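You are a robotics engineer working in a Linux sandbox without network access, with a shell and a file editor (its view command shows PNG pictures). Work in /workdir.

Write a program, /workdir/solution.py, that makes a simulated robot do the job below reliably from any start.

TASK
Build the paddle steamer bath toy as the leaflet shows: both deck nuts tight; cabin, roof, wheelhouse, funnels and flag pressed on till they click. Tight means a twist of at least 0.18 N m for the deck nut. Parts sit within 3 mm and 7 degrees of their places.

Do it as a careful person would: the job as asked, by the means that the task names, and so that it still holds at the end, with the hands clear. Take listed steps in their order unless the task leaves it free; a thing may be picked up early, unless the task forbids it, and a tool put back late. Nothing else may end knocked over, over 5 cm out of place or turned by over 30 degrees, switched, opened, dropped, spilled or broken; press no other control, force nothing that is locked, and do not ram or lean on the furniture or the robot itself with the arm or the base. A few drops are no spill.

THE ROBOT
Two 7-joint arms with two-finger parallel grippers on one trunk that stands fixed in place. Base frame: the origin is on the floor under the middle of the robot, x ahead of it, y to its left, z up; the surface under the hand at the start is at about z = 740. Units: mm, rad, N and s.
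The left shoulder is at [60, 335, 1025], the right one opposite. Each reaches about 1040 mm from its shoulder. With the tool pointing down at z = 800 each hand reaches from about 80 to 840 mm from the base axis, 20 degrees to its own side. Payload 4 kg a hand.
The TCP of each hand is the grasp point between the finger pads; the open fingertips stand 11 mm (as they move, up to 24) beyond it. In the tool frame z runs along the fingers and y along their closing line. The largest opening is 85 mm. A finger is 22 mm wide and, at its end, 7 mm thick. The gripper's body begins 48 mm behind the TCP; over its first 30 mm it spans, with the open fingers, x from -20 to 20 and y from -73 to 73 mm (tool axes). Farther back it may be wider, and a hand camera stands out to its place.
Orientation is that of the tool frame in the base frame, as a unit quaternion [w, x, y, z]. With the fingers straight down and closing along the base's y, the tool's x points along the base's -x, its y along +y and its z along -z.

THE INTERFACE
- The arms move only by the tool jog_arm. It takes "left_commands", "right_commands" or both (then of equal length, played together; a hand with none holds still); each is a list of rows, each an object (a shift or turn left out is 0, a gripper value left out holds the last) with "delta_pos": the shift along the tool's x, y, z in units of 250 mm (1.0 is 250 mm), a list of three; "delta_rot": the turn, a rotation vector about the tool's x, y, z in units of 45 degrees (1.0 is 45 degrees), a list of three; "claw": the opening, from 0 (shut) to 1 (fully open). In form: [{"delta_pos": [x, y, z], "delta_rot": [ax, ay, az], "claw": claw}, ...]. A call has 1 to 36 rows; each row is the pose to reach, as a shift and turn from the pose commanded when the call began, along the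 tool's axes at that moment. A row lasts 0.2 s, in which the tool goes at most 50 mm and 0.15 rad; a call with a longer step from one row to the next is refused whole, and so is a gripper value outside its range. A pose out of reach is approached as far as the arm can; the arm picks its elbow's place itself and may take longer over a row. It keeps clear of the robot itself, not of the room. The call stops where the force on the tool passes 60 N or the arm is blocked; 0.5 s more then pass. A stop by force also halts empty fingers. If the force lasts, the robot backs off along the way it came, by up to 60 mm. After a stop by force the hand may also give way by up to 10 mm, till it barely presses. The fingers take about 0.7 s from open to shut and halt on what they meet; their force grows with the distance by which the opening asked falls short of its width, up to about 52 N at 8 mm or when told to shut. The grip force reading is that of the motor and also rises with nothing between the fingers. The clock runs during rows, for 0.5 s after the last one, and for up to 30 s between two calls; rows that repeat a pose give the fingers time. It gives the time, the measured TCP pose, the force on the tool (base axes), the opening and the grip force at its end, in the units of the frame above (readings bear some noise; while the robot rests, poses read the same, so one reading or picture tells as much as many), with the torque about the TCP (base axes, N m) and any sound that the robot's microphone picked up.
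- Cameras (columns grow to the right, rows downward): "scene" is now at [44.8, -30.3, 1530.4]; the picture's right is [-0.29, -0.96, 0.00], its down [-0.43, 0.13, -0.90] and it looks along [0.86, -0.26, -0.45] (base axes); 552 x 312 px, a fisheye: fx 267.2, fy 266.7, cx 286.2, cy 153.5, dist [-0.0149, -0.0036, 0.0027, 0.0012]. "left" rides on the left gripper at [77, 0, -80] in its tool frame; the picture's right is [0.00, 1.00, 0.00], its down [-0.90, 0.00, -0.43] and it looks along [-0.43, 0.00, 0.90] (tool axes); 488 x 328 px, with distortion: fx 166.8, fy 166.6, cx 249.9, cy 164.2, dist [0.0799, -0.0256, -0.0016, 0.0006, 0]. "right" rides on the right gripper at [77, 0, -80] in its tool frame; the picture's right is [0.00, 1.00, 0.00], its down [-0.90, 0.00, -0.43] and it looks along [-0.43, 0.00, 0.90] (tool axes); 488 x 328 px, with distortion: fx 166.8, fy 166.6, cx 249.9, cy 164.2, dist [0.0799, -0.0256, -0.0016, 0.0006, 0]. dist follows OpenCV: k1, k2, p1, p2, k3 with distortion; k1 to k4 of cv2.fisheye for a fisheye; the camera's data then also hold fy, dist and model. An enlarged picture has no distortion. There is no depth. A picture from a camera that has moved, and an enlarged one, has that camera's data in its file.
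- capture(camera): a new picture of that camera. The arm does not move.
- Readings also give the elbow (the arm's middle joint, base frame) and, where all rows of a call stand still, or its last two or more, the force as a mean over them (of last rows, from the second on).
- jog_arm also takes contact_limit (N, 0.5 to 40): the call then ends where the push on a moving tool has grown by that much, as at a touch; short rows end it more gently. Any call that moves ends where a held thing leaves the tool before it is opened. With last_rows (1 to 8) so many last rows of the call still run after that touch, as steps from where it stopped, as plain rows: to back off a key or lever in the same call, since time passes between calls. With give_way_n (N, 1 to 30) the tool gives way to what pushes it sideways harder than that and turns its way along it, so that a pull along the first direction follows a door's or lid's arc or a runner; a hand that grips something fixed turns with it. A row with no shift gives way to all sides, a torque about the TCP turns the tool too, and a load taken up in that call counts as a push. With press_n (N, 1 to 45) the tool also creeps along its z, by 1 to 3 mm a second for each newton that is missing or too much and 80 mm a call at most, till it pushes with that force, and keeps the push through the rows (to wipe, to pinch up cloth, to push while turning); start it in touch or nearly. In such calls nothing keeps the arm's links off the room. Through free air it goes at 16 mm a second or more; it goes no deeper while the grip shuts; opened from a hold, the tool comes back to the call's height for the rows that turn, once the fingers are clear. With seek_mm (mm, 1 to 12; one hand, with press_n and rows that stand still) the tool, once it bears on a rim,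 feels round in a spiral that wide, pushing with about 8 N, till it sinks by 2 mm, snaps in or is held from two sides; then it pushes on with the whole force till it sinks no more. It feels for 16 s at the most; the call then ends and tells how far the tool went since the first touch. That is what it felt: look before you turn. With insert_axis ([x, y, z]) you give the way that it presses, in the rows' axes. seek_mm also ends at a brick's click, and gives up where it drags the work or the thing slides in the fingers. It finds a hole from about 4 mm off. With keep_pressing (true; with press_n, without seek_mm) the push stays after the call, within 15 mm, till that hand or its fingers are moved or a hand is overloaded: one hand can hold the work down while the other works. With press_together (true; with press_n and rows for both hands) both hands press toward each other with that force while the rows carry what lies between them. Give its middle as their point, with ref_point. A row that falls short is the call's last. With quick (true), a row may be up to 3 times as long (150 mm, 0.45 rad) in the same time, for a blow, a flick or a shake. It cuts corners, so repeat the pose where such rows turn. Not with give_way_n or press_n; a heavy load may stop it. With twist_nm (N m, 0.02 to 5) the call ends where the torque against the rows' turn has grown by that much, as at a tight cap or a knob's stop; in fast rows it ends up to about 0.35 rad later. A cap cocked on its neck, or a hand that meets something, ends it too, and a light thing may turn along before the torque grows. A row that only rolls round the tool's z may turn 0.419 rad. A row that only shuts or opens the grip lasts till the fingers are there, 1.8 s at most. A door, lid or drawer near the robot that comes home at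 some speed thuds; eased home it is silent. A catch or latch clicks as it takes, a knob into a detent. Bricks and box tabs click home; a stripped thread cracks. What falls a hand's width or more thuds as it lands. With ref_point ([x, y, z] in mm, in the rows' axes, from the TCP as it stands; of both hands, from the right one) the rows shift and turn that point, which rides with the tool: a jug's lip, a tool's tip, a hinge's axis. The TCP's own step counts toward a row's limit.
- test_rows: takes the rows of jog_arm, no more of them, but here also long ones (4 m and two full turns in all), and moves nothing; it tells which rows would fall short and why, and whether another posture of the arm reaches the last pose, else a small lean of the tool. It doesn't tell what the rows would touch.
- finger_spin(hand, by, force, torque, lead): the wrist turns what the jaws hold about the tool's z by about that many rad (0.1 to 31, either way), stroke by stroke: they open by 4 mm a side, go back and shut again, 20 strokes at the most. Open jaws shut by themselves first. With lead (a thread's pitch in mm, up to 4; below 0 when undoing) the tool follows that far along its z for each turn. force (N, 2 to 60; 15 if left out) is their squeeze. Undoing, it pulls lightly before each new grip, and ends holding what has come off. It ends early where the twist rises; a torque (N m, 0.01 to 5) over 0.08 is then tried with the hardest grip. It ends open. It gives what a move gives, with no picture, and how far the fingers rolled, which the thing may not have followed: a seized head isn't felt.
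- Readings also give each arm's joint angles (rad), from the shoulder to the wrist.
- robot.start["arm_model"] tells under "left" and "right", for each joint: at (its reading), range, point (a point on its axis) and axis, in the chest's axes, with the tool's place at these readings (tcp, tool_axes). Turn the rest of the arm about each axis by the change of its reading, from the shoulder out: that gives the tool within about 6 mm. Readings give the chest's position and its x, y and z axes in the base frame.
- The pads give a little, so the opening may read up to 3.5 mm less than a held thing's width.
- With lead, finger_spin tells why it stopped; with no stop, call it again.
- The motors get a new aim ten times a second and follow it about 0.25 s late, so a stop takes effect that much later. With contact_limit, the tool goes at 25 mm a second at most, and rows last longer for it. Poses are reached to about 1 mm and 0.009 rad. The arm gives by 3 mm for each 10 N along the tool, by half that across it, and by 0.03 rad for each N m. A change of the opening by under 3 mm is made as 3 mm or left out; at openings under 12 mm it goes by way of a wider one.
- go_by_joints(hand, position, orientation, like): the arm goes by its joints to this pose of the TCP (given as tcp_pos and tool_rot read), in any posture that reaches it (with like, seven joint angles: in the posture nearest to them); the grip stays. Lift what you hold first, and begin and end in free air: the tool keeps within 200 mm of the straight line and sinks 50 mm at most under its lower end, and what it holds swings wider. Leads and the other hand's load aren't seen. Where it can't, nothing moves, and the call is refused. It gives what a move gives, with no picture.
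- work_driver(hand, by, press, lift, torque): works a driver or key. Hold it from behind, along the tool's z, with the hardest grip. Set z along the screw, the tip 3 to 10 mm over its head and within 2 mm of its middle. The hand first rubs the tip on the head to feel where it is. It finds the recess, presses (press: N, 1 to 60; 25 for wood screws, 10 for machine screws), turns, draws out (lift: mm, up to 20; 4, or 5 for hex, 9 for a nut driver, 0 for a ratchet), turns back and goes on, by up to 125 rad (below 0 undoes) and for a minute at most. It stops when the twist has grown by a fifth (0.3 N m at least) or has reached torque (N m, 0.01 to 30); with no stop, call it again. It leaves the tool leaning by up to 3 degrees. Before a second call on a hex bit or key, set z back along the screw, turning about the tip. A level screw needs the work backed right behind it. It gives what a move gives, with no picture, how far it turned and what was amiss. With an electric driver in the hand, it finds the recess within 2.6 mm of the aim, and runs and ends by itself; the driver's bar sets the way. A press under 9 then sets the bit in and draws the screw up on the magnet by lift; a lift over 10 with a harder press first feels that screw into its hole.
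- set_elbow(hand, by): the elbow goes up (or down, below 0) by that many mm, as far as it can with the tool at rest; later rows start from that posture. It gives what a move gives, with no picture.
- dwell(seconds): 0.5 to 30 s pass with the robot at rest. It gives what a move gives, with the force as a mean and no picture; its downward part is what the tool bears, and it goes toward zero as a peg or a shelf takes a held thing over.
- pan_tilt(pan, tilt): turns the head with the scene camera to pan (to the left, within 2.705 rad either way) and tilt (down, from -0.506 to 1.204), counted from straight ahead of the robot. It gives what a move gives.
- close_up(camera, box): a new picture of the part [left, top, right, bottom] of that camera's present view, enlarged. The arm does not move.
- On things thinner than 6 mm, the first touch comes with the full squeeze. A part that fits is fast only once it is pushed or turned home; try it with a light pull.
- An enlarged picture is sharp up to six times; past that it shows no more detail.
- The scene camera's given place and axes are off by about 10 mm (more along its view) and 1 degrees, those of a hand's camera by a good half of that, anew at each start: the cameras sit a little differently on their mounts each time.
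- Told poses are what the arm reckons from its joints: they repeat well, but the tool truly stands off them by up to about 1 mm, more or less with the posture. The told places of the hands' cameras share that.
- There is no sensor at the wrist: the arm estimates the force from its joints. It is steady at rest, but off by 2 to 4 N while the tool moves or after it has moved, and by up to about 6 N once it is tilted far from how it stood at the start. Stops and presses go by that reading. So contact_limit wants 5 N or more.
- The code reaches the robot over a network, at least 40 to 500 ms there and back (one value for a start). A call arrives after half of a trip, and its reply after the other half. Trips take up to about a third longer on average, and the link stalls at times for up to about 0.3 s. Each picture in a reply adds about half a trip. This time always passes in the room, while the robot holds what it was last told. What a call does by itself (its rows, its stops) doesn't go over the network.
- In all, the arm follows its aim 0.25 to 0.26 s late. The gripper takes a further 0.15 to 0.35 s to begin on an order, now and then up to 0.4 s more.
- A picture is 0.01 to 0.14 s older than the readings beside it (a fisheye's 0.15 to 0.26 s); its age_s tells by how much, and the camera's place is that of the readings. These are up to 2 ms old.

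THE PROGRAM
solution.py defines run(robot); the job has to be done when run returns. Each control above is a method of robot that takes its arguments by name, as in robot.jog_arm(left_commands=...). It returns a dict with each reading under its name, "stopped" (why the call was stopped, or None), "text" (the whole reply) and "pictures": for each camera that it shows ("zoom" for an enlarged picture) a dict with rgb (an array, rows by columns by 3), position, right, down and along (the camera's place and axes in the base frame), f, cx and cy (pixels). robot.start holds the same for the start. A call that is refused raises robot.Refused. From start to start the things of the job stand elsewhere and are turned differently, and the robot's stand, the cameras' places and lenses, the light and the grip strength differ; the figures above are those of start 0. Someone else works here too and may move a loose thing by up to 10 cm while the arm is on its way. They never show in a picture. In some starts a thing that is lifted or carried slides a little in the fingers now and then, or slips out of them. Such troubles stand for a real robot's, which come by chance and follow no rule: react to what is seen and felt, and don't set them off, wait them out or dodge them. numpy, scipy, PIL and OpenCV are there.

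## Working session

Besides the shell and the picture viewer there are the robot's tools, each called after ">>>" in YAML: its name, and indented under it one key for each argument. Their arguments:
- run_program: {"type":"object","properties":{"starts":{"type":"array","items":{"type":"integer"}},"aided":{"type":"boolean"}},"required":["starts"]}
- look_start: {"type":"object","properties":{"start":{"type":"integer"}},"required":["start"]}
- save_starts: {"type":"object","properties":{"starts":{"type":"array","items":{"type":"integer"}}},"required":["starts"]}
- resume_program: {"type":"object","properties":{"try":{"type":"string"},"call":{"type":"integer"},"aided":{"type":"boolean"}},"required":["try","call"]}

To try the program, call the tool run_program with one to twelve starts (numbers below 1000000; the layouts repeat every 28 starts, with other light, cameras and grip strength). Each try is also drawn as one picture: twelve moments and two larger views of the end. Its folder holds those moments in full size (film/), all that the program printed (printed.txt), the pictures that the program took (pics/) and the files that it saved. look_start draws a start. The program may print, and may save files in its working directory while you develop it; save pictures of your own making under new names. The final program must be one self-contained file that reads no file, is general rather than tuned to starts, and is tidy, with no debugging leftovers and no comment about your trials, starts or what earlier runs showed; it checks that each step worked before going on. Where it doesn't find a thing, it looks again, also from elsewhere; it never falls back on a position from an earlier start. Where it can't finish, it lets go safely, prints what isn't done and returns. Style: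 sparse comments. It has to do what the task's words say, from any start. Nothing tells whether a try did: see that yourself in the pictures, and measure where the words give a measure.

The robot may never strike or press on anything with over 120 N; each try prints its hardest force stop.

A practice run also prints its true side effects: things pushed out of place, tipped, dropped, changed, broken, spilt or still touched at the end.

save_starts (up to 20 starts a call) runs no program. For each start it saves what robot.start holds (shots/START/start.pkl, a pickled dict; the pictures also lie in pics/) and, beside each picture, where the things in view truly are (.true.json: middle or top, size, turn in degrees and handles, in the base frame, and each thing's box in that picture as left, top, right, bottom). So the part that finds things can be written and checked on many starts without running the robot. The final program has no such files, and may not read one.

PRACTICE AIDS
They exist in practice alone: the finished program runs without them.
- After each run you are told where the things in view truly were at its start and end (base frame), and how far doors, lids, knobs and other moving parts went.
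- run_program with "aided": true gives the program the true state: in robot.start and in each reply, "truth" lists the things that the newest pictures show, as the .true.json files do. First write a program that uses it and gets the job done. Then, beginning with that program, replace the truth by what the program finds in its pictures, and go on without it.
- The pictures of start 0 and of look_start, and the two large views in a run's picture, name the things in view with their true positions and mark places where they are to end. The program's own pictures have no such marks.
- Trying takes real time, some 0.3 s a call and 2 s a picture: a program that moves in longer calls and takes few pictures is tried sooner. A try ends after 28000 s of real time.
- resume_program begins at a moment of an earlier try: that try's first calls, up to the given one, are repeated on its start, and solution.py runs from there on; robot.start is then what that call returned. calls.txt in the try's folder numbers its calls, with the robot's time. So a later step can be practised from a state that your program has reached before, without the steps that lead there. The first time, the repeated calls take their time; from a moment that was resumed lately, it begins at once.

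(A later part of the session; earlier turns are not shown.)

```bash
cd /workdir && cat src/g_build.py
```

```text
# ---------------------------------------------------------------- building

NUT_TWIST, NUT_PITCH = 0.27, 1.25


class Builder(Worker):
    def berth_hull(self):
        """Moves the hull to where both arms can work on it, clearing that place first."""
        bench = self.bench
        berths = bench.berths(*self.arms)
        for part in bench.in_the_way(berths[0][0]):
            move = self.pick(part, lambda planner: planner.off(berths[0][0]))
            self.put_down(move)
            self.inspect(move.arm, part)
        berths = [berth for berth in berths if not bench.in_the_way(berth[0])]
        move = self.pick(bench.boat, lambda planner: planner.towards(berths))
        self.put_down(move)
        self.sight_boat(move.arm)
        if not alike(bench.boat.pose, move.target, 10, 5):
            raise Setback("the hull is off its berth")

    def find_seat(self, arm, part, step, view):
        """Measures the boat, then the part that takes the new one, and returns the new one's place."""
        bench = self.bench
        boat = apply(bench.boat.pose, bench.boat.kind.model.points)
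        views = [view, arm.look(boat[norm((boat - (bench.boat.pose @ step.place)[:3, 3])[:, :2], axis=1) < 75])]
        fit = Fit(bench.boat.kind.model, bench.boat.pose, views, (0.5, 0.5, 0.4, 0.1, 0.1, 0.2), 2, bench.things(bench.boat))
        note("boat", fit.score, fit.share, fit.change)  # DEV
        bench.move_boat(fit.pose)
        others = bench.things(bench.boat) + [(kind.model, fit.pose @ place) for kind, place in bench.built if kind is not step.host]
        host = fit.pose @ bench.place_of(step.host)
        tilt, reach = (1.5, 3) if step.host is MAST else (0.05, 1.5)
        fit = Fit(step.host.model, host, views, (0.3, 0.3, 0.1, tilt, tilt, 0.3), reach, others, host)
        note("host", fit.score, fit.share, fit.change)  # DEV
        return part.kind.matched(fit.pose @ inv(bench.place_of(step.host)) @ step.place, part.pose)

    def line_up(self, arm, step, aim):
        """Brings the held part just over its place, aim mm aside. Returns the place and the height above it."""
        part = arm.part
        for rounds_left in range(7)[::-1]:
            seat = self.find_seat(arm, part, step, self.weigh_up(arm, 12))
            askew = heading((inv(seat) @ part.pose)[:3, 0])
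            goal = shift(*aim[:2], step.entry + 3) @ seat @ rz(askew if step.askew and abs(askew) > 7 else 0)
            error = apply(goal, part.kind.model.corners) - part.corners
            miss = norm(error[:, :2], axis=1).mean()
            note("error", error.mean(0), miss)  # DEV
            if miss < (0.28 if rounds_left > 2 else 0.6) and abs(error[:, 2].mean()) < 2:
                return seat, step.entry + 3 - error[:, 2].mean()
            tool = goal @ inv(part.pose) @ arm.tool
            if not alike(tool, arm.tool, 200, 25):
                break
            arm.glide(shift(z=max(12, arm.tool[2, 3] - tool[2, 3])) @ tool, tool, pace=8)
        raise Setback(f"the {part.kind.name} doesn't line up")

    def insert(self, move, step):
        """Lowers the held part into its place, feeling for it if it lands on an edge, and lets go."""
        arm, part = move.arm, move.arm.part
        spare = step.entry - 3 if step.fastening else 2
        for aim in [np.zeros(3), *ring(0.8, 0, sides=3)]:
            seat, height = self.line_up(arm, step, aim)
            bottom = arm.tool[2, 3] - height + (8 if move.target[2, 3] > seat[2, 3] + 4 else 0)
            self.link.heard = ""
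            arm.feel([0, 0, bottom - 2 - arm.tool[2, 3]], 8)
            note("LEFT", step.kind.name, arm.tool[2, 3] - bottom)  # DEV
            if arm.tool[2, 3] > bottom + spare:
                arm.feel([0, 0, bottom - 8 - arm.tool[2, 3]], 12)
            if arm.tool[2, 3] > bottom + spare:
                arm.look(part.corners, 15)  # DEV
                arm.press(12, seek_mm=3)
                note("SOUGHT", step.kind.name, arm.tool[2, 3] - bottom)  # DEV
            if arm.tool[2, 3] < bottom + spare:
                if step.fastening == "click" and lean(arm.tool) > 145 and alike(arm.tool @ arm.hold, seat, 15, 3.5):
                    arm.press(20)
                    note("PRESSED", step.kind.name, arm.tool[2, 3] - bottom)  # DEV
                part.seat, part.fast = seat, step.fastening == "click" and "click" in self.link.heard
                return self.let_go(arm, move.release)
            arm.rise(step.entry)
            self.sight_boat(arm)
        raise Setback(f"the {part.kind.name} doesn't go in")

    def bring(self, part, step):
        bench = self.bench
        seat = bench.boat.pose @ step.place
        targets = [(seat, 0)] + [(seat @ askew, 2 + turn_between(askew, np.eye(4)) / 180) for askew in step.askew]
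        for _ in range(4):
            move = self.pick(part, lambda planner: planner.towards(targets))
            if move.final:
                break
            self.put_down(move)
            self.inspect(move.arm, part)
        else:
            raise Setback(f"no grasp brings the {part.kind.name} to its place")
        arm = move.arm
        # From straight above, the deck would hide the hull.
        aside = shift(*-100 * bench.boat.pose[:3, 1] * (part.kind is DECK))
        self.travel(arm, aside @ shift(z=min(step.entry + 30, 58)) @ move.target @ inv(arm.hold))
        self.sight_boat(arm)
        arm.glide(shift(*(bench.boat.pose @ step.place - aside @ seat)[:2, 3]) @ arm.tool, pace=20)
        self.insert(move, step)
        return arm

    def gauge(self, arm, part, step):
        """Measures a part that sits on the boat, and its place."""
        self.sight_boat(arm)
        view = arm.look(part.corners, 15)
        part.seat = self.find_seat(arm, part, step, view)
        guess = shift(*(part.seat - part.pose)[:2, 3]) @ part.pose
        fit = Fit(part.kind.model, guess, [view], (0.5, 0.5, 3, 1, 1, 8), 4, self.bench.things(part), shift(*guess[:3, 3]))
        fit = fit.improved([shift(z=z) for z in (-8, -4, 4)] + [rz(a) for a in (-30, -15, 15, 30) if step.askew], 0.7)
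        note("RESULT", step.kind.name, fit.score, fit.share, inv(part.seat) @ part.kind.matched(fit.pose, part.seat))  # DEV
        if fit.score < 0.25 and not part.fast:
            part.pose = part.seat = None
            raise Setback(f"the {part.kind.name} is not on the boat")
        part.pose = part.kind.matched(fit.pose, part.seat)
        return view

    def right(self, part, step):
        """Takes a part on the boat from above, and turns and lowers it into its place."""
        move, view = self.close_in(part, lambda: Planner(self.bench, self.arms, part, 45).straight_to(part.seat),
                                   lambda arm: self.gauge(arm, part, step))
        arm, height = move.arm, (part.pose - part.seat)[2, 3]
        self.take(part, move, arm.look(part.corners).tool)
        if not step.askew or height > step.entry - 2:
            part.seat = None
            arm.rise(step.entry + 10)
            self.insert(move, step)
            return arm
        pivot = part.pose[:3, 3]
        turn = arm.spin_to(about(pivot, rz(heading(part.seat[:3, 0]) - heading(part.pose[:3, 0]))) @ arm.tool)
        arm.jog([about(pivot, rz(a)) @ arm.tool for a in np.r_[np.linspace(0, turn, 3 + int(abs(turn) / 5)), turn]])
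        arm.feel([0, 0, -height - 3], 8)
        part.fast = part.fast or "click" in self.link.heard
        self.let_go(arm, move.release)
        return arm

    def touch(self, arms, point, keep_off=()):
        """Sets the shut fingertips of one of the arms on a point, given in the boat's frame."""
        bench, spot = self.bench, Part(SPOT)

        def plan():
            spot.pose = shift(*apply(bench.boat.pose, point)) @ shift(z=8)
            return Planner(bench, arms, spot, keep_off=keep_off).straight_to(spot.pose)

        arm = self.close_in(spot, plan, self.sight_boat)[0].arm
        arm.feel([0, 0, -14], 6)
        return arm

    def press_home(self, part, step):
        arm = self.touch(self.arms, apply(inv(self.bench.boat.pose) @ part.pose, [0, 0, part.kind.model.corners[:, 2].max()]))
        for force in (20, 32, 45):
            if "click" not in self.link.heard or part.fast:
                arm.press(force)
        part.fast = "click" in self.link.heard
        arm.rise(HOVER)
        arm.grip(WIDE_OPEN)
        return arm

    def screw_down(self, part, step):
        """One hand holds the far end of the boat down while the other turns the nut."""
        bench = self.bench
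        far_end = [MAST_X, 0, 62] if step.place[0, 3] > 0 else [STUDS[1], 0, 62]
        helper = self.arms[0 if apply(bench.boat.pose, far_end)[1] > part.centre[1] else 1]
        sweep = lathe([(radius, z) for radius in (60, 100, 140) for z in range(80, 400, 15)]) + part.centre
        self.touch([helper], far_end, [sweep]).press(15, keep_pressing=True)
        helper.steadying, arm = True, helper.other
        self.close_in(part, lambda: Planner(bench, [arm], part, 4).straight_to(part.pose), lambda _: self.centre_nut(arm, part, step))
        for _ in range(6):
            reply = self.link("finger_spin", hand=arm.name, by=22, force=20, torque=NUT_TWIST, lead=NUT_PITCH)
            if "stopped" in reply["text"]:
                break
        part.fast = "rose to the torque" in reply["text"]
        if part.fast:
            part.pose = part.seat
        self.let_go(arm, arm.opening)
        self.let_go(helper, 0)
        return arm

    def centre_nut(self, arm, part, step):
        view = self.gauge(arm, part, step)
        part.pose = shift(*part.seat[:2, 3], part.pose[2, 3])
        return view

    def next_action(self, part, step):
        """What the part still needs, if anything."""
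        if part.seat is None:
            return self.bring
        offset = (part.pose - part.seat)[:3, 3]
        straight = norm(offset[:2]) < 2.3 and turn_between(part.pose, part.seat) < 4
        if straight and offset[2] < 2 and (part.fast or not step.fastening):
            return None
        if offset[2] > step.entry - 2 or not step.fastening or step.askew and not straight:
            return self.right
        return self.screw_down if step.fastening == "screw" else self.press_home

    def install(self, step):
        part = min((p for p in self.bench.loose if p.kind is step.kind), key=lambda p: (p.seat is None, p.pose is None))
        for _ in range(6):
            action = self.next_action(part, step)
            if not action:
                return self.bench.attach(part, step.place)
            note("ACTION", action.__name__, part.kind.name, self.link.state["time"])  # DEV
            self.gauge(action(part, step), part, step)
        raise Setback(f"the {part.kind.name} doesn't settle in its place")

    def stand_back(self):
        for arm in sorted(self.arms, key=lambda a: -a.tool[2, 3]):
            self.park(arm)


def run(robot):
    builder = Builder(robot)
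    jobs = [("setting up", builder.get_ready), ("hull", builder.berth_hull)]
    jobs += [(step.kind.name, functools.partial(builder.install, step)) for step in STEPS]
    jobs = resumed(builder, jobs)  # DEV
    try:
        while jobs:
            checkpoint(builder, len(jobs))  # DEV
            builder.persist(jobs[0][1])
            jobs.pop(0)
        print("The steamer is built.")
    except Setback as setback:
        print(f"Stopped: {setback}. Not done: {', '.join(name for name, _ in jobs)}.")
    try:
        builder.persist(builder.stand_back)
    except Setback as setback:
        print(f"The hands are not clear: {setback}.")
```

```bash
cd /workdir && cat src/f_work.py src/d_robot.py
```

```text
# ---------------------------------------------------------------- looking and carrying

FAINT_FIT, FAIR_FIT, SURE_FIT = 0.2, 0.4, 0.55
TABLE_TINT, PAPER_TINT = (1.0, 1.04, 0.96), (1.02, 1.0, 0.98)


class Worker:
    def __init__(self, robot):
        self.link = Link(robot)
        self.arms = left, right = Arm(self.link, "left"), Arm(self.link, "right")
        left.other, right.other = right, left
        self.head = Camera(self.link, "scene")
        self.glances = itertools.cycle([(0.0, 0.83), (0.1, 0.8), (-0.1, 0.86)])
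        self.bench = Bench()

    def get_ready(self):
        """Calibrates the three cameras on the hull and finds everything on the table."""
        bench = self.bench = Bench()
        pan, tilt = next(self.glances)
        self.link("pan_tilt", pan=pan, tilt=tilt)
        for arm in self.arms:
            arm.swing_to(arm.parking)
        picture = self.panorama()
        self.head.balance(self.head.view(picture), grid(range(540, 860, 10), range(-560, 561, 10), [bench.top]), TABLE_TINT)
        if not self.spot(self.head.view(picture), bench.leaflet, FAINT_FIT):
            raise Setback("the leaflet is not in sight")
        paper = apply(bench.leaflet.pose @ ry(30), grid([0], range(-180, 181, 12), range(20, 101, 10)))
        self.head.balance(self.head.view(picture), paper, PAPER_TINT)
        if not self.spot(self.head.view(picture), bench.boat, FAINT_FIT):
            raise Setback("the hull is not in sight")
        seen = bench.boat.pose
        for arm in self.arms[::-1]:
            self.calibrate(arm)
        picture = self.panorama()
        self.calibrate_head(self.head.view(picture), seen)
        self.find_table(self.head.view(picture))
        self.take_stock(self.head.view(picture))
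        self.find([part for part in bench.loose if part.pose is None])

    def panorama(self):
        for arm in self.arms:
            self.park(arm)
        lens = self.head.lens
        return stitch([self.head.picture(np.array([lens["cx"] + aside, lens["cy"]]), np.array([60, 60])) for aside in (0, -108, 108)], 1150)

    @staticmethod
    def vantage(arm, point, spin=0):
        facing = shift(*point) @ rz(heading(point - arm.shoulder))
        return arm.within_reach(facing @ shift(-95 + abs(spin) / 2, 0, 130) @ ry(-18) @ rz(spin * arm.side) @ rx(180))

    def calibrate(self, arm):
        """Finds how the hand's camera sits on its mount by viewing the hull from three sides."""
        bench, boat = self.bench, self.bench.boat
        sights = []
        for spin in (80, 0, -80):
            self.travel(arm, self.vantage(arm, boat.centre, spin))
            if not sights:
                table = grid(boat.centre[0] + np.arange(-150, 150, 8), boat.centre[1] + np.arange(-150, 150, 8), [bench.top])
                arm.camera.balance(arm.look(table), table[HULL.model.distance(apply(inv(boat.pose), table)) > 50], TABLE_TINT)
            view = arm.look(boat.corners, 20 if sights else 45)
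            if not self.spot(view, boat, FAINT_FIT, boat.centre, 150):
                raise Setback("the hull is not where it was")
            fit = Fit(HULL.model, boat.pose, [view], (10, 10, 25, 2, 2, 2), 14, pivot=view.pose)
            sights.append((view.told, inv(view.pose) @ fit.pose))
        corners = box(-140, 140, -45, 45, 0, 60)

        def misfit(v):
            hull = apply(shift(*v[6:9]) @ rz(v[9]), corners)
            errors = [apply(told @ twist(v) @ seen, corners) - hull for told, seen in sights]
            return np.r_[np.ravel(errors) / 2, v[:6] / [8, 8, 15, 0.02, 0.02, 0.02], v[8] - bench.top]

        v = least_squares(misfit, np.r_[np.zeros(6), boat.pose[:3, 3], heading(boat.pose[:3, 0])], x_scale="jac").x
        note("mount", arm.name, twist(v), shift(*v[6:9]) @ rz(v[9]), "rms", 2 * np.std(misfit(v)[:-7]), arm.camera.gains)  # DEV
        if np.std(misfit(v)[:-7]) > 0.6:
            raise Setback("the views of the hull don't agree")
        arm.camera.mount, boat.pose = twist(v), shift(*v[6:9]) @ rz(v[9])

    def calibrate_head(self, view, seen):
        """Corrects the head's camera so that it sees the hull where the hands do."""
        bench, boat = self.bench, self.bench.boat
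        fit = search(view, HULL, bench.area, lambda _: bench.top, bench.things(boat), [seen])
        if not fit or not alike(fit.pose, seen, 6, 2):
            raise Setback("the hull has moved")
        turn = np.cross(*unit(view.local(np.array([boat.centre, apply(seen, HULL.model.centre)]))))
        guess = view.pose @ twist(np.r_[0, 0, 0, turn]) @ inv(view.pose) @ boat.pose
        fit = Fit(HULL.model, guess, [view], (10, 10, 25, 1, 1, 1.5), 10, pivot=view.pose)
        self.head.mount = inv(view.told) @ boat.pose @ inv(fit.pose) @ view.pose
        note("head", self.head.mount, self.head.gains, fit.score)  # DEV

    def find_table(self, view):
        """Finds the wooden edging at the front and the sides."""
        bench = self.bench
        for side, across, along in ((0, range(620, 420, -2), range(-400, 401, 40)),
                                    (2, range(-400, -780, -2), range(540, 1200, 20)), (3, range(400, 780, 2), range(540, 1200, 20))):
            strip = grid(across, along, [bench.top])[:, [1, 0, 2] if side else [0, 1, 2]]
            wood = np.median(sample(view.colour("cream"), view.project(strip).reshape(len(across), -1, 2)), 1) > 0.5
            if wood.any():
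                bench.area[side] = across[np.argmax(wood)]

    def take_stock(self, view):
        bench = self.bench
        for part in [bench.leaflet, *bench.trays]:
            self.spot(view, part, FAINT_FIT)
        for part in bench.loose:
            if part.kind is MAST and bench.trays[0].pose is not None:
                part.pose = bench.trays[0].pose @ shift(*MAST_HOLDER, TRAY_FLOOR)
            if not self.spot(view, part, SURE_FIT):
                part.pose = None

    def spot(self, view, part, least, place=None, radius=None):
        """Looks for a part in a view, all over the table or within radius of a place."""
        bench = self.bench
        region = np.repeat(place[:2], 2) + [-radius, radius] * 2 if radius else bench.area
        fit = search(view, part.kind, region, bench.floor if part in bench.loose else lambda _: bench.top, bench.things(part),
                     [] if part.pose is None else [part.pose])
        note("spot", part.kind.name, *([fit.score, fit.share, fit.pose] if fit else []))  # DEV
        if not fit or fit.score * ramp(fit.share, 0, 0.5) < least:
            return False
        if part is bench.boat and part.pose is not None:
            bench.move_boat(fit.pose)
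        part.pose = fit.pose if part.pose is None else part.kind.nearest(fit.pose, part.pose)
        return True

    def search_around(self, arm, part, place, radius):
        """An enlarged view of the part if it lies within radius of the place. Otherwise it counts as lost."""
        if self.spot(arm.look(place[None], radius + part.kind.model.radius), part, FAIR_FIT, place, radius):
            view = arm.look(part.corners, 30)
            if self.spot(view, part, FAIR_FIT, part.centre, 30):
                return view
        part.pose = None
        return None

    def find(self, parts):
        """Looks for lost parts with the hands' cameras, where the head's suggests and then all over the table."""
        if not parts:
            return
        bench, view = self.bench, self.head.view(self.panorama())
        fits = [(part, search(view, part.kind, bench.area, bench.floor, bench.things(part))) for part in parts]
        stations = [([part], apply(fit.pose, part.kind.model.centre), 50) for part, fit in fits if fit]
        stations += [(parts, np.array([bench.area[0] + x, bench.area[2:].mean() + y, bench.top + 20]), 150)
                     for y in (-440, -220, 0, 220, 440) for x in (110, 340)]
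        for wanted, place, radius in stations:
            arm = min(self.arms, key=lambda a: norm(place - a.shoulder))
            for part in wanted:
                if part.pose is None:
                    self.travel(arm, self.clear_above(arm, self.vantage(arm, place)))
                    self.search_around(arm, part, place, radius)

    def inspect(self, arm, part):
        """Measures a part and what lies around it from close by."""
        bench = self.bench
        view = arm.look(part.corners, 45)
        for other in [*bench.trays, *bench.loose]:
            if other is not part and other.pose is not None and view.shows(apply(other.pose, other.kind.model.points)).mean() > 0.08:
                fit = Fit(other.kind.model, other.pose, [view], (3, 3, 0.3, 0.1, 0.1, 2), 5, bench.things(other))
                if fit.score > 0.5 and (fit.share > 0.4 or other in bench.trays):
                    other.pose = fit.pose
        if not self.spot(view, part, FAIR_FIT, part.centre, 40):
            view = self.search_around(arm, part, part.centre, 130)
            if not view:
                raise Setback(f"the {part.kind.name} is not where it was")
        self.refine(part, [view])
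        return view

    def refine(self, part, views):
        """Fits a part both as lying flat and as leaning on something, and keeps what fits clearly better."""
        model, others = part.kind.model, self.bench.things(part)
        flat = Fit(model, part.kind.settled(part.pose, self.bench.floor(part.centre)), views, (4, 4, 0.8, 0.2, 0.2, 5), 3, others)
        leaning = Fit(model, part.pose, views, (4, 4, 2, 8, 8, 5), 3, others)
        part.pose = (leaning if leaning.score > flat.score + 0.1 else flat).pose
        note("refine", part.kind.name, flat.score, flat.pose, leaning.score, leaning.pose)  # DEV

    def sight_boat(self, arm):
        bench, boat = self.bench, self.bench.boat
        if arm.part:
            arm.part.pose = arm.tool @ arm.hold
        for least in (SURE_FIT, 0.33):
            view = arm.look(boat.corners)
            guess = boat.kind.settled(boat.pose, np.clip(boat.pose[2, 3], bench.top - 2, bench.top + 2))
            fit = Fit(boat.kind.model, guess, [view], (4, 4, 1.5, 0.3, 0.3, 2), 5, bench.things(boat))
            fit = fit.improved([shift(*offset) for offset in ring(7, 0, sides=6)] + [rz(4), rz(-4)], 0.6)
            note("sight", fit.score, fit.share, fit.change, fit.pose)  # DEV
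            if fit.score > least:
                bench.move_boat(fit.pose)
                return view
            self.spot(arm.look(boat.corners, 110), boat, FAINT_FIT, boat.centre, 140)
        raise Setback("the boat is not where it was")

    def in_the_clear(self, arm, tools):
        cloud = self.bench.cloud(arm.part)
        cloud = cloud[cloud[:, 2] > self.bench.top + 28]
        bodies = [(arm.shape, np.eye(4))] + ([(arm.part.kind.model, arm.hold)] if arm.part else [])
        return all(apply(tool @ at, model.corners)[:, 2].min() > self.bench.top + 45 and model.clearance(tool @ at, cloud, 15) >= 15
                   for tool in tools for model, at in bodies)

    def clear_above(self, arm, tool):
        tools = (arm.within_reach(shift(z=z) @ tool) for z in range(0, 200, 20))
        return next((tool for tool in tools if self.in_the_clear(arm, [tool])), arm.drawn_back(tool))

    def route(self, arm, goal):
        """Stops that lead over everything on the table."""
        for height in min(arm.tool[2, 3], goal[2, 3]) + np.arange(0, 260, 20):
            stops = [arm.within_reach(shift(z=max(0, height - end[2, 3])) @ end) for end in (arm.tool, goal)]
            if self.in_the_clear(arm, arm.path(*stops, pace=25)):
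                break
        return [*stops, goal]

    def travel(self, arm, goal):
        if goal is not arm.parking and not arm.other.steadying:
            self.park(arm.other)
        if alike(goal, arm.tool, 15, 12):
            return arm.glide(goal)
        stops = self.route(arm, goal)
        if not arm.can_follow(arm.path(arm.tool, *stops)):
            arm.glide(*self.route(arm, arm.drawn_back(arm.tool)))
            arm.swing_to(arm.drawn_back(goal))
            stops = self.route(arm, goal)
        arm.glide(*stops, pace=35 if arm.part else 45)
        if not alike(goal, arm.tool, 8, 4):
            arm.glide(goal)
        if not alike(goal, arm.tool, 8, 4):
            raise Setback(f"the {arm.name} arm fell short")

    def park(self, arm):
        if not alike(arm.tool, arm.parking, 30, 30):
            self.travel(arm, arm.parking)

    def close_in(self, part, plan, measure):
        """Brings the fingers to a part, measuring and planning afresh until the plan holds."""
        view = None
        for _ in range(6):
            move = plan()
            if not move:
                raise Setback(f"there is no clear way to the {part.kind.name}")
            arm, goal = move.arm, part.pose @ move.grasp.tool
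            note("plan", part.kind.name, arm.name, move.final, move.cost, move.grasp.width, move.opening, move.release, arm._chart(goal), arm._chart(move.target @ move.grasp.tool))  # DEV
            if view and alike(shift(z=HOVER) @ goal, arm.tool, 15, 12):
                break
            part.failed_grasps.append(goal)
            self.travel(arm, shift(z=HOVER) @ goal)
            part.failed_grasps.pop()
            view = measure(arm)
        else:
            raise Setback(f"no plan for the {part.kind.name} holds")
        arm.glide(arm.tool @ inv(view.tool) @ shift(z=35) @ goal, opening=move.opening if move.grasp.width else 0)
        on_floor = apply(goal, gripper(move.grasp.width).corners)[:, 2].min() < self.bench.floor(part.centre) + 1.2
        if arm.feel([0, 0, -35 - 5 * on_floor], 7) < 31.5:
            part.failed_grasps.append(goal)
            raise Setback(f"the fingers met something above the {part.kind.name}")
        return move, view

    def take(self, part, move, tool):
        arm = move.arm
        arm.grip(0)
        note("off", inv(tool) @ part.pose @ move.grasp.tool)  # DEV
        if abs(arm.opening - move.grasp.width) > 4 or arm.opening < 2:
            part.failed_grasps.append(tool)
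            raise Setback(f"the fingers missed the {part.kind.name}")
        slip = untwist(inv(tool) @ part.pose @ move.grasp.tool)
        arm.part, arm.hold = part, twist(slip * [1, 0, 1, 0, 1, 0]) @ inv(move.grasp.tool)
        arm.way_back = move._replace(target=part.pose, release=move.opening)

    def pick(self, part, choose):
        """Lifts a part off the table with the move that choose gets from a planner."""
        if part.pose is None:
            self.find([part])
        if part.pose is None:
            raise Setback(f"the {part.kind.name} is nowhere to be seen")
        measure = self.sight_boat if part is self.bench.boat else lambda arm: self.inspect(arm, part)
        move, view = self.close_in(part, lambda: choose(Planner(self.bench, self.arms, part)), measure)
        close = move.arm.look(part.corners)
        self.refine(part, [view, close])
        self.take(part, move, close.tool)
        move.arm.rise(HOVER)
        return move

    def weigh_up(self, arm, below=0):
        """Measures how the part sits in the fingers. The view also shows that many mm below it."""
        part, model = arm.part, arm.part.kind.model
        if arm.opening < 2:
            raise Setback(f"the {part.kind.name} has slipped out")
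        part.pose = arm.tool @ arm.hold
        view = arm.look(np.vstack([part.corners, part.corners - [0, 0, below]]))
        fit = Fit(model, view.tool @ arm.hold, [view], (1, 1, 0.5, 0.3, 0.5, 0.3), 3, self.bench.things(part), view.tool @ shift(z=15))
        fit = fit.improved([shift(4), shift(-4), shift(z=4), shift(z=-4), ry(8), ry(-8)], 0.7)
        note("hold", fit.score, fit.share, inv(view.tool @ shift(z=15)) @ fit.pose @ inv(arm.hold) @ shift(z=15))  # DEV
        arm.hold, part.pose = inv(view.tool) @ fit.pose, fit.pose
        return view

    def let_go(self, arm, opening):
        arm.ease_off()
        if arm.part:
            arm.part.pose = arm.tool @ arm.hold
        arm.grip(opening)
        arm.part, arm.hold, arm.steadying = None, None, False
        arm.rise(HOVER)
        arm.grip(WIDE_OPEN)

    def put_down(self, move):
        arm = move.arm
        self.travel(arm, shift(z=HOVER) @ move.target @ move.grasp.tool)
        self.weigh_up(arm)
        arm.glide(shift(z=25) @ move.target @ inv(arm.hold), pace=20)
        arm.feel([0, 0, -28], 6)
        self.let_go(arm, move.release)

    def recover(self):
        """Frees both hands. A part in the air goes back to where it was taken."""
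        for arm in sorted(self.arms, key=lambda a: a.steadying):
            part = arm.part
            if part and part.seat is None and arm.opening > 2:
                self.put_down(arm.way_back)
            elif part and part.seat is None:
                arm.part = None
                part.pose = HULL.settled(arm.tool @ arm.hold, self.bench.top) if part.kind is HULL else None
            if arm.opening < WIDE_OPEN - 3 or arm.read("wrist_force")[2] > 7:
                self.let_go(arm, min(arm.opening + 6, WIDE_OPEN))

    def persist(self, action):
        for tries_left in range(7)[::-1]:
            try:
                self.recover()
                return action()
            except Setback as setback:
                if not tries_left:
                    raise
                print(f"Trying again: {setback}")


# ---------------------------------------------------------------- the robot

HAND_CAMERA = shift(77, 0, -80) @ ry(-25.6) @ rz(90)
UPPER_ARM, FOREARM, HAND = 420.8, 314.4, 309.5
JOINT_LIMITS = np.array([3.054, 2.199, 3.054, 2.53, 3.054, 2.042, 3.054])
WIDE_OPEN = 85


class Setback(Exception):
    """Something didn't work out. Looking again and retrying may help."""


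class Link:
    """The robot and its latest readings."""

    def __init__(self, robot):
        self.robot, self.state, self.heard = robot, dict(robot.start), ""

    def __call__(self, control, **arguments):
        try:
            reply = getattr(self.robot, control)(**arguments)
        except self.robot.Refused as refusal:
            raise Setback(f"{control} was refused: {refusal}") from refusal
        self.state.update(reply)
        self.heard += reply["text"]
        return reply


class Camera:
    def __init__(self, link, name):
        self.link, self.name, self.lens = link, name, link.state["pictures"][name]
        self.mount, self.gains = np.eye(4), np.ones(3)

    def picture(self, middle, half):
        size = np.array(self.lens["rgb"].shape[1::-1])
        middle = np.clip(middle, half + 0.5, size - half - 0.5)
        return self.link("close_up", camera=self.name, box=np.r_[middle - half, middle + half].tolist())["pictures"]["zoom"]

    def view(self, picture):
        return View(picture, self.mount, self.gains)

    def balance(self, view, points, tint):
        """Sets the colour gains from points that mostly have that tint."""
        colours = sample(view.rgb, view.project(points)[None])[0][view.shows(points)]
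        if len(colours) > 20:
            seen = np.median(colours / (colours.mean(1, keepdims=True) + 1e-3), 0)
            self.gains = self.gains * tint / np.clip(seen, 0.8, 1.25)


def spins(axis, angles):
    i, j = (axis + 1) % 3, (axis + 2) % 3
    matrices = np.zeros((*angles.shape, 3, 3))
    matrices[..., axis, axis] = 1
    matrices[..., i, i] = matrices[..., j, j] = np.cos(angles)
    matrices[..., j, i], matrices[..., i, j] = np.sin(angles), -np.sin(angles)
    return matrices


class Arm:
    def __init__(self, link, name):
        self.link, self.name, self.side = link, name, 1 if name == "left" else -1
        self.shoulder = np.array([60, 330 * self.side, 1025])
        self.parking = shift(250, 520 * self.side, 1000) @ rz(30 * self.side) @ rx(180)
        self.camera = Camera(link, name)
        self.part = self.hold = self.way_back = self.other = None
        self.steadying = False

    def read(self, name):
        return np.array(self.link.state[f"{self.name}_{name}"], float)

    @property
    def tool(self):
        return twist(np.r_[self.read("tcp_pos"), Rotation.from_quat(np.roll(self.read("tool_rot"), -1)).as_rotvec()])

    @property
    def opening(self):
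        return float(self.read("opening"))

    @property
    def shape(self):
        return gripper(int(np.clip(self.opening, 0, WIDE_OPEN)))

    def postures(self, tools):
        """For each tool pose: how awkward it is (inf when out of reach), and the best joint angles."""
        wrist = tools[:, :3, 3] - HAND * tools[:, :3, 2] - self.shoulder
        span = np.clip(norm(wrist, axis=1, keepdims=True), 200, 734)
        ahead = unit(wrist)
        up = unit([0, 0, 1] - ahead * ahead[:, 2:])
        along = (UPPER_ARM ** 2 - FOREARM ** 2 + span ** 2) / (2 * span)
        swivel = np.radians(np.arange(-20, 71, 15))[:, None, None]
        elbow = ahead * along + np.sqrt(UPPER_ARM ** 2 - along ** 2) * (
            up * np.cos(swivel) + np.cross(up, ahead) * self.side * np.sin(swivel))
        q1, q2 = np.arctan2(elbow[..., 1], elbow[..., 0]), np.arccos(elbow[..., 2] / UPPER_ARM)
        frame = spins(2, q1) @ spins(1, q2)
        forearm = ((ahead * span - elbow)[..., None, :] @ frame)[..., 0, :]
        q3, q4 = np.arctan2(forearm[..., 1], forearm[..., 0]), np.arccos(forearm[..., 2] / FOREARM)
        rest = np.swapaxes(frame @ spins(2, q3) @ spins(1, q4), -1, -2) @ (tools[:, :3, :3] * [-1, -1, 1])
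        q5, q6 = np.arctan2(rest[..., 1, 2], rest[..., 0, 2]), np.arccos(np.clip(rest[..., 2, 2], -1, 1))
        q7 = np.arctan2(rest[..., 2, 1], -rest[..., 2, 0])
        joints = np.stack([-self.side * q1, q2, self.side * q3, q4, self.side * q5, q6, self.side * q7], -1)
        room = JOINT_LIMITS - np.abs(joints)
        cost = (0.7 * (swivel[..., 0] - 0.2) ** 2 + 5 * np.sum(np.maximum(0.6 - room, 0) ** 2, -1) + 0.1 * q5 ** 2
                + 1.5 * ramp(q4, 0.6, 0.2) ** 2 + 1.5 * ramp(q6, 0.5, 0.1))
        cost[(room.min(-1) < 0.12) | (q4 < 0.2)] = np.inf
        return cost.min(0), joints[cost.argmin(0), np.arange(len(tools))]

    def within_reach(self, tool):
        wrist = tool[:3, 3] - HAND * tool[:3, 2] - self.shoulder
        excess = max(0, norm(wrist[:2]) - np.sqrt(max(731.7 ** 2 - wrist[2] ** 2, 0)))
        return shift(*-excess * unit(wrist[:2])) @ tool

    def drawn_back(self, tool):
        """The same attitude, high up and at an easy distance."""
        wrist = tool[:3, 3] - HAND * tool[:3, 2] - self.shoulder
        return shift(*unit(wrist[:2]) * min(0, 430 - norm(wrist[:2])), 1020 - tool[2, 3]) @ tool

    def _chart(self, tool):
        """Place, lean and spin. The spin jumps only where the last joint can't pass."""
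        swing = unit(np.cross([0, 0, -1], tool[:3, 2])) * np.radians(180 - lean(tool))
        facing = heading(tool[:3, 3] - HAND * tool[:3, 2] - self.shoulder)
        spin = heading(twist(np.r_[0, 0, 0, -swing])[:3, :3] @ tool[:3, 0])
        return np.r_[tool[:3, 3], swing, facing + wrap(spin - facing)]

    def spin_to(self, tool):
        return self._chart(tool)[6] - self._chart(self.tool)[6]

    def path(self, *stops, pace=45.0):
        """Rows through the stops, easing into and out of each."""
        poses = []
        for start, end in zip(stops, stops[1:]):
            a, b = self._chart(start), self._chart(end)
            if alike(start, end, 120, 12):
                b[6] = a[6] + wrap(b[6] - a[6])
            count = int(1.6 * max(norm(b[:3] - a[:3]) / pace, (norm(b[3:6] - a[3:6]) + np.radians(abs(b[6] - a[6]))) / 0.148)) + 1
            for share in (1 - np.cos(np.arange(1, count + 1) * np.pi / count)) / 2:
                c = a + (b - a) * share
                poses.append(twist(c) @ rz(c[6]) @ rx(180))
        return poses

    def _rows(self, origin, poses, opening=None):
        claw = {} if opening is None else {"claw": float(np.clip(opening / WIDE_OPEN, 0, 1))}
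        changes = [untwist(inv(origin) @ pose) for pose in poses]
        return {f"{self.name}_commands": [
            {"delta_pos": (c[:3] / 250).tolist(), "delta_rot": (c[3:] * 4 / np.pi).tolist(), **claw} for c in changes]}

    def can_follow(self, poses):
        poses = poses[::-(1 + len(poses) // 36)][::-1]
        return "fall short" not in self.link("test_rows", **self._rows(self.tool, poses))["text"]

    def jog(self, poses, opening=None, **options):
        """Moves through the poses and tells why it stopped early, if it did."""
        origin = self.tool
        for i in range(0, len(poses), 36):
            stopped = self.link("jog_arm", **self._rows(origin, poses[i:i + 36], opening), **options)["stopped"]
            if stopped:
                return stopped
            origin = poses[i:i + 36][-1]
        return None

    def glide(self, *stops, opening=None, pace=45.0):
        stopped = self.jog(self.path(self.tool, *stops, pace=pace) + [stops[-1]] * 2, opening)
        if stopped:
            raise Setback(f"the {self.name} arm was stopped: {stopped}")

    def rise(self, by):
        self.ease_off()
        self.glide(shift(z=by) @ self.tool, pace=20)

    def feel(self, way, force):
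        """Moves along way till it meets that much force, and tells how far it got."""
        start, count = self.tool, int(min(norm(way) / 2.5, 33)) + 1
        self.jog([shift(*np.multiply(way, min(i, count) / count)) @ start for i in range(1, count + 2)], contact_limit=force)
        return (self.tool - start)[:3, 3] @ unit(np.array(way, float))

    def _pressing_way(self):
        """Down, and a little towards the shoulder, since the arm gives outwards under load."""
        return unit(np.r_[0.2 * unit((self.shoulder - self.tool[:3, 3])[:2]), -1])

    def press(self, force, **options):
        way = [0, 0, -1] if "seek_mm" in options else self._pressing_way()
        self.jog([self.tool] * 10, press_n=force, insert_axis=(way @ self.tool[:3, :3]).tolist(), **options)

    def ease_off(self):
        for _ in range(3):
            push = self.read("wrist_force")[2]
            if push > 7:
                self.jog([shift(*-0.65 * push * share * self._pressing_way()) @ self.tool for share in (0.3, 0.7, 1, 1)])

    def grip(self, opening):
        self.jog([self.tool] * 2, opening)

    def swing_to(self, tool):
        self.link("go_by_joints", hand=self.name, position=tool[:3, 3].tolist(), like=self.postures(tool[None])[1][0].tolist(),
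                  orientation=np.roll(Rotation.from_matrix(tool[:3, :3]).as_quat(), 1).tolist())

    def look(self, points, margin=8.0):
        """A view that frames the points."""
        lens = self.camera.lens
        local = apply(inv(self.tool @ HAND_CAMERA @ self.camera.mount), points)
        local = np.vstack([local + [s * margin, s * margin, 0] for s in (1, -1)])
        flat = np.clip(local[:, :2] / np.maximum(local[:, 2:], 1), [-1.35, -0.95], [1.35, 0.95])
        matrix = np.array([[lens["f"], 0, lens["cx"]], [0, lens["fy"], lens["cy"]], [0, 0, 1]])
        pixels = cv2.projectPoints(level(flat, 1), np.zeros(3), np.zeros(3), matrix, np.array(lens["dist"], float))[0][:, 0]
        size = np.array(lens["rgb"].shape[1::-1])
        half = size / 2 * np.clip(np.max(np.ptp(pixels, axis=0) / size), 1 / 6, 0.99)
        view = self.camera.view(self.camera.picture((pixels.min(0) + pixels.max(0)) / 2, half))
        view.tool = view.told @ inv(HAND_CAMERA)
        view.blockers = [(self.shape, view.tool), (self.other.shape, self.other.tool)]
        return view
```

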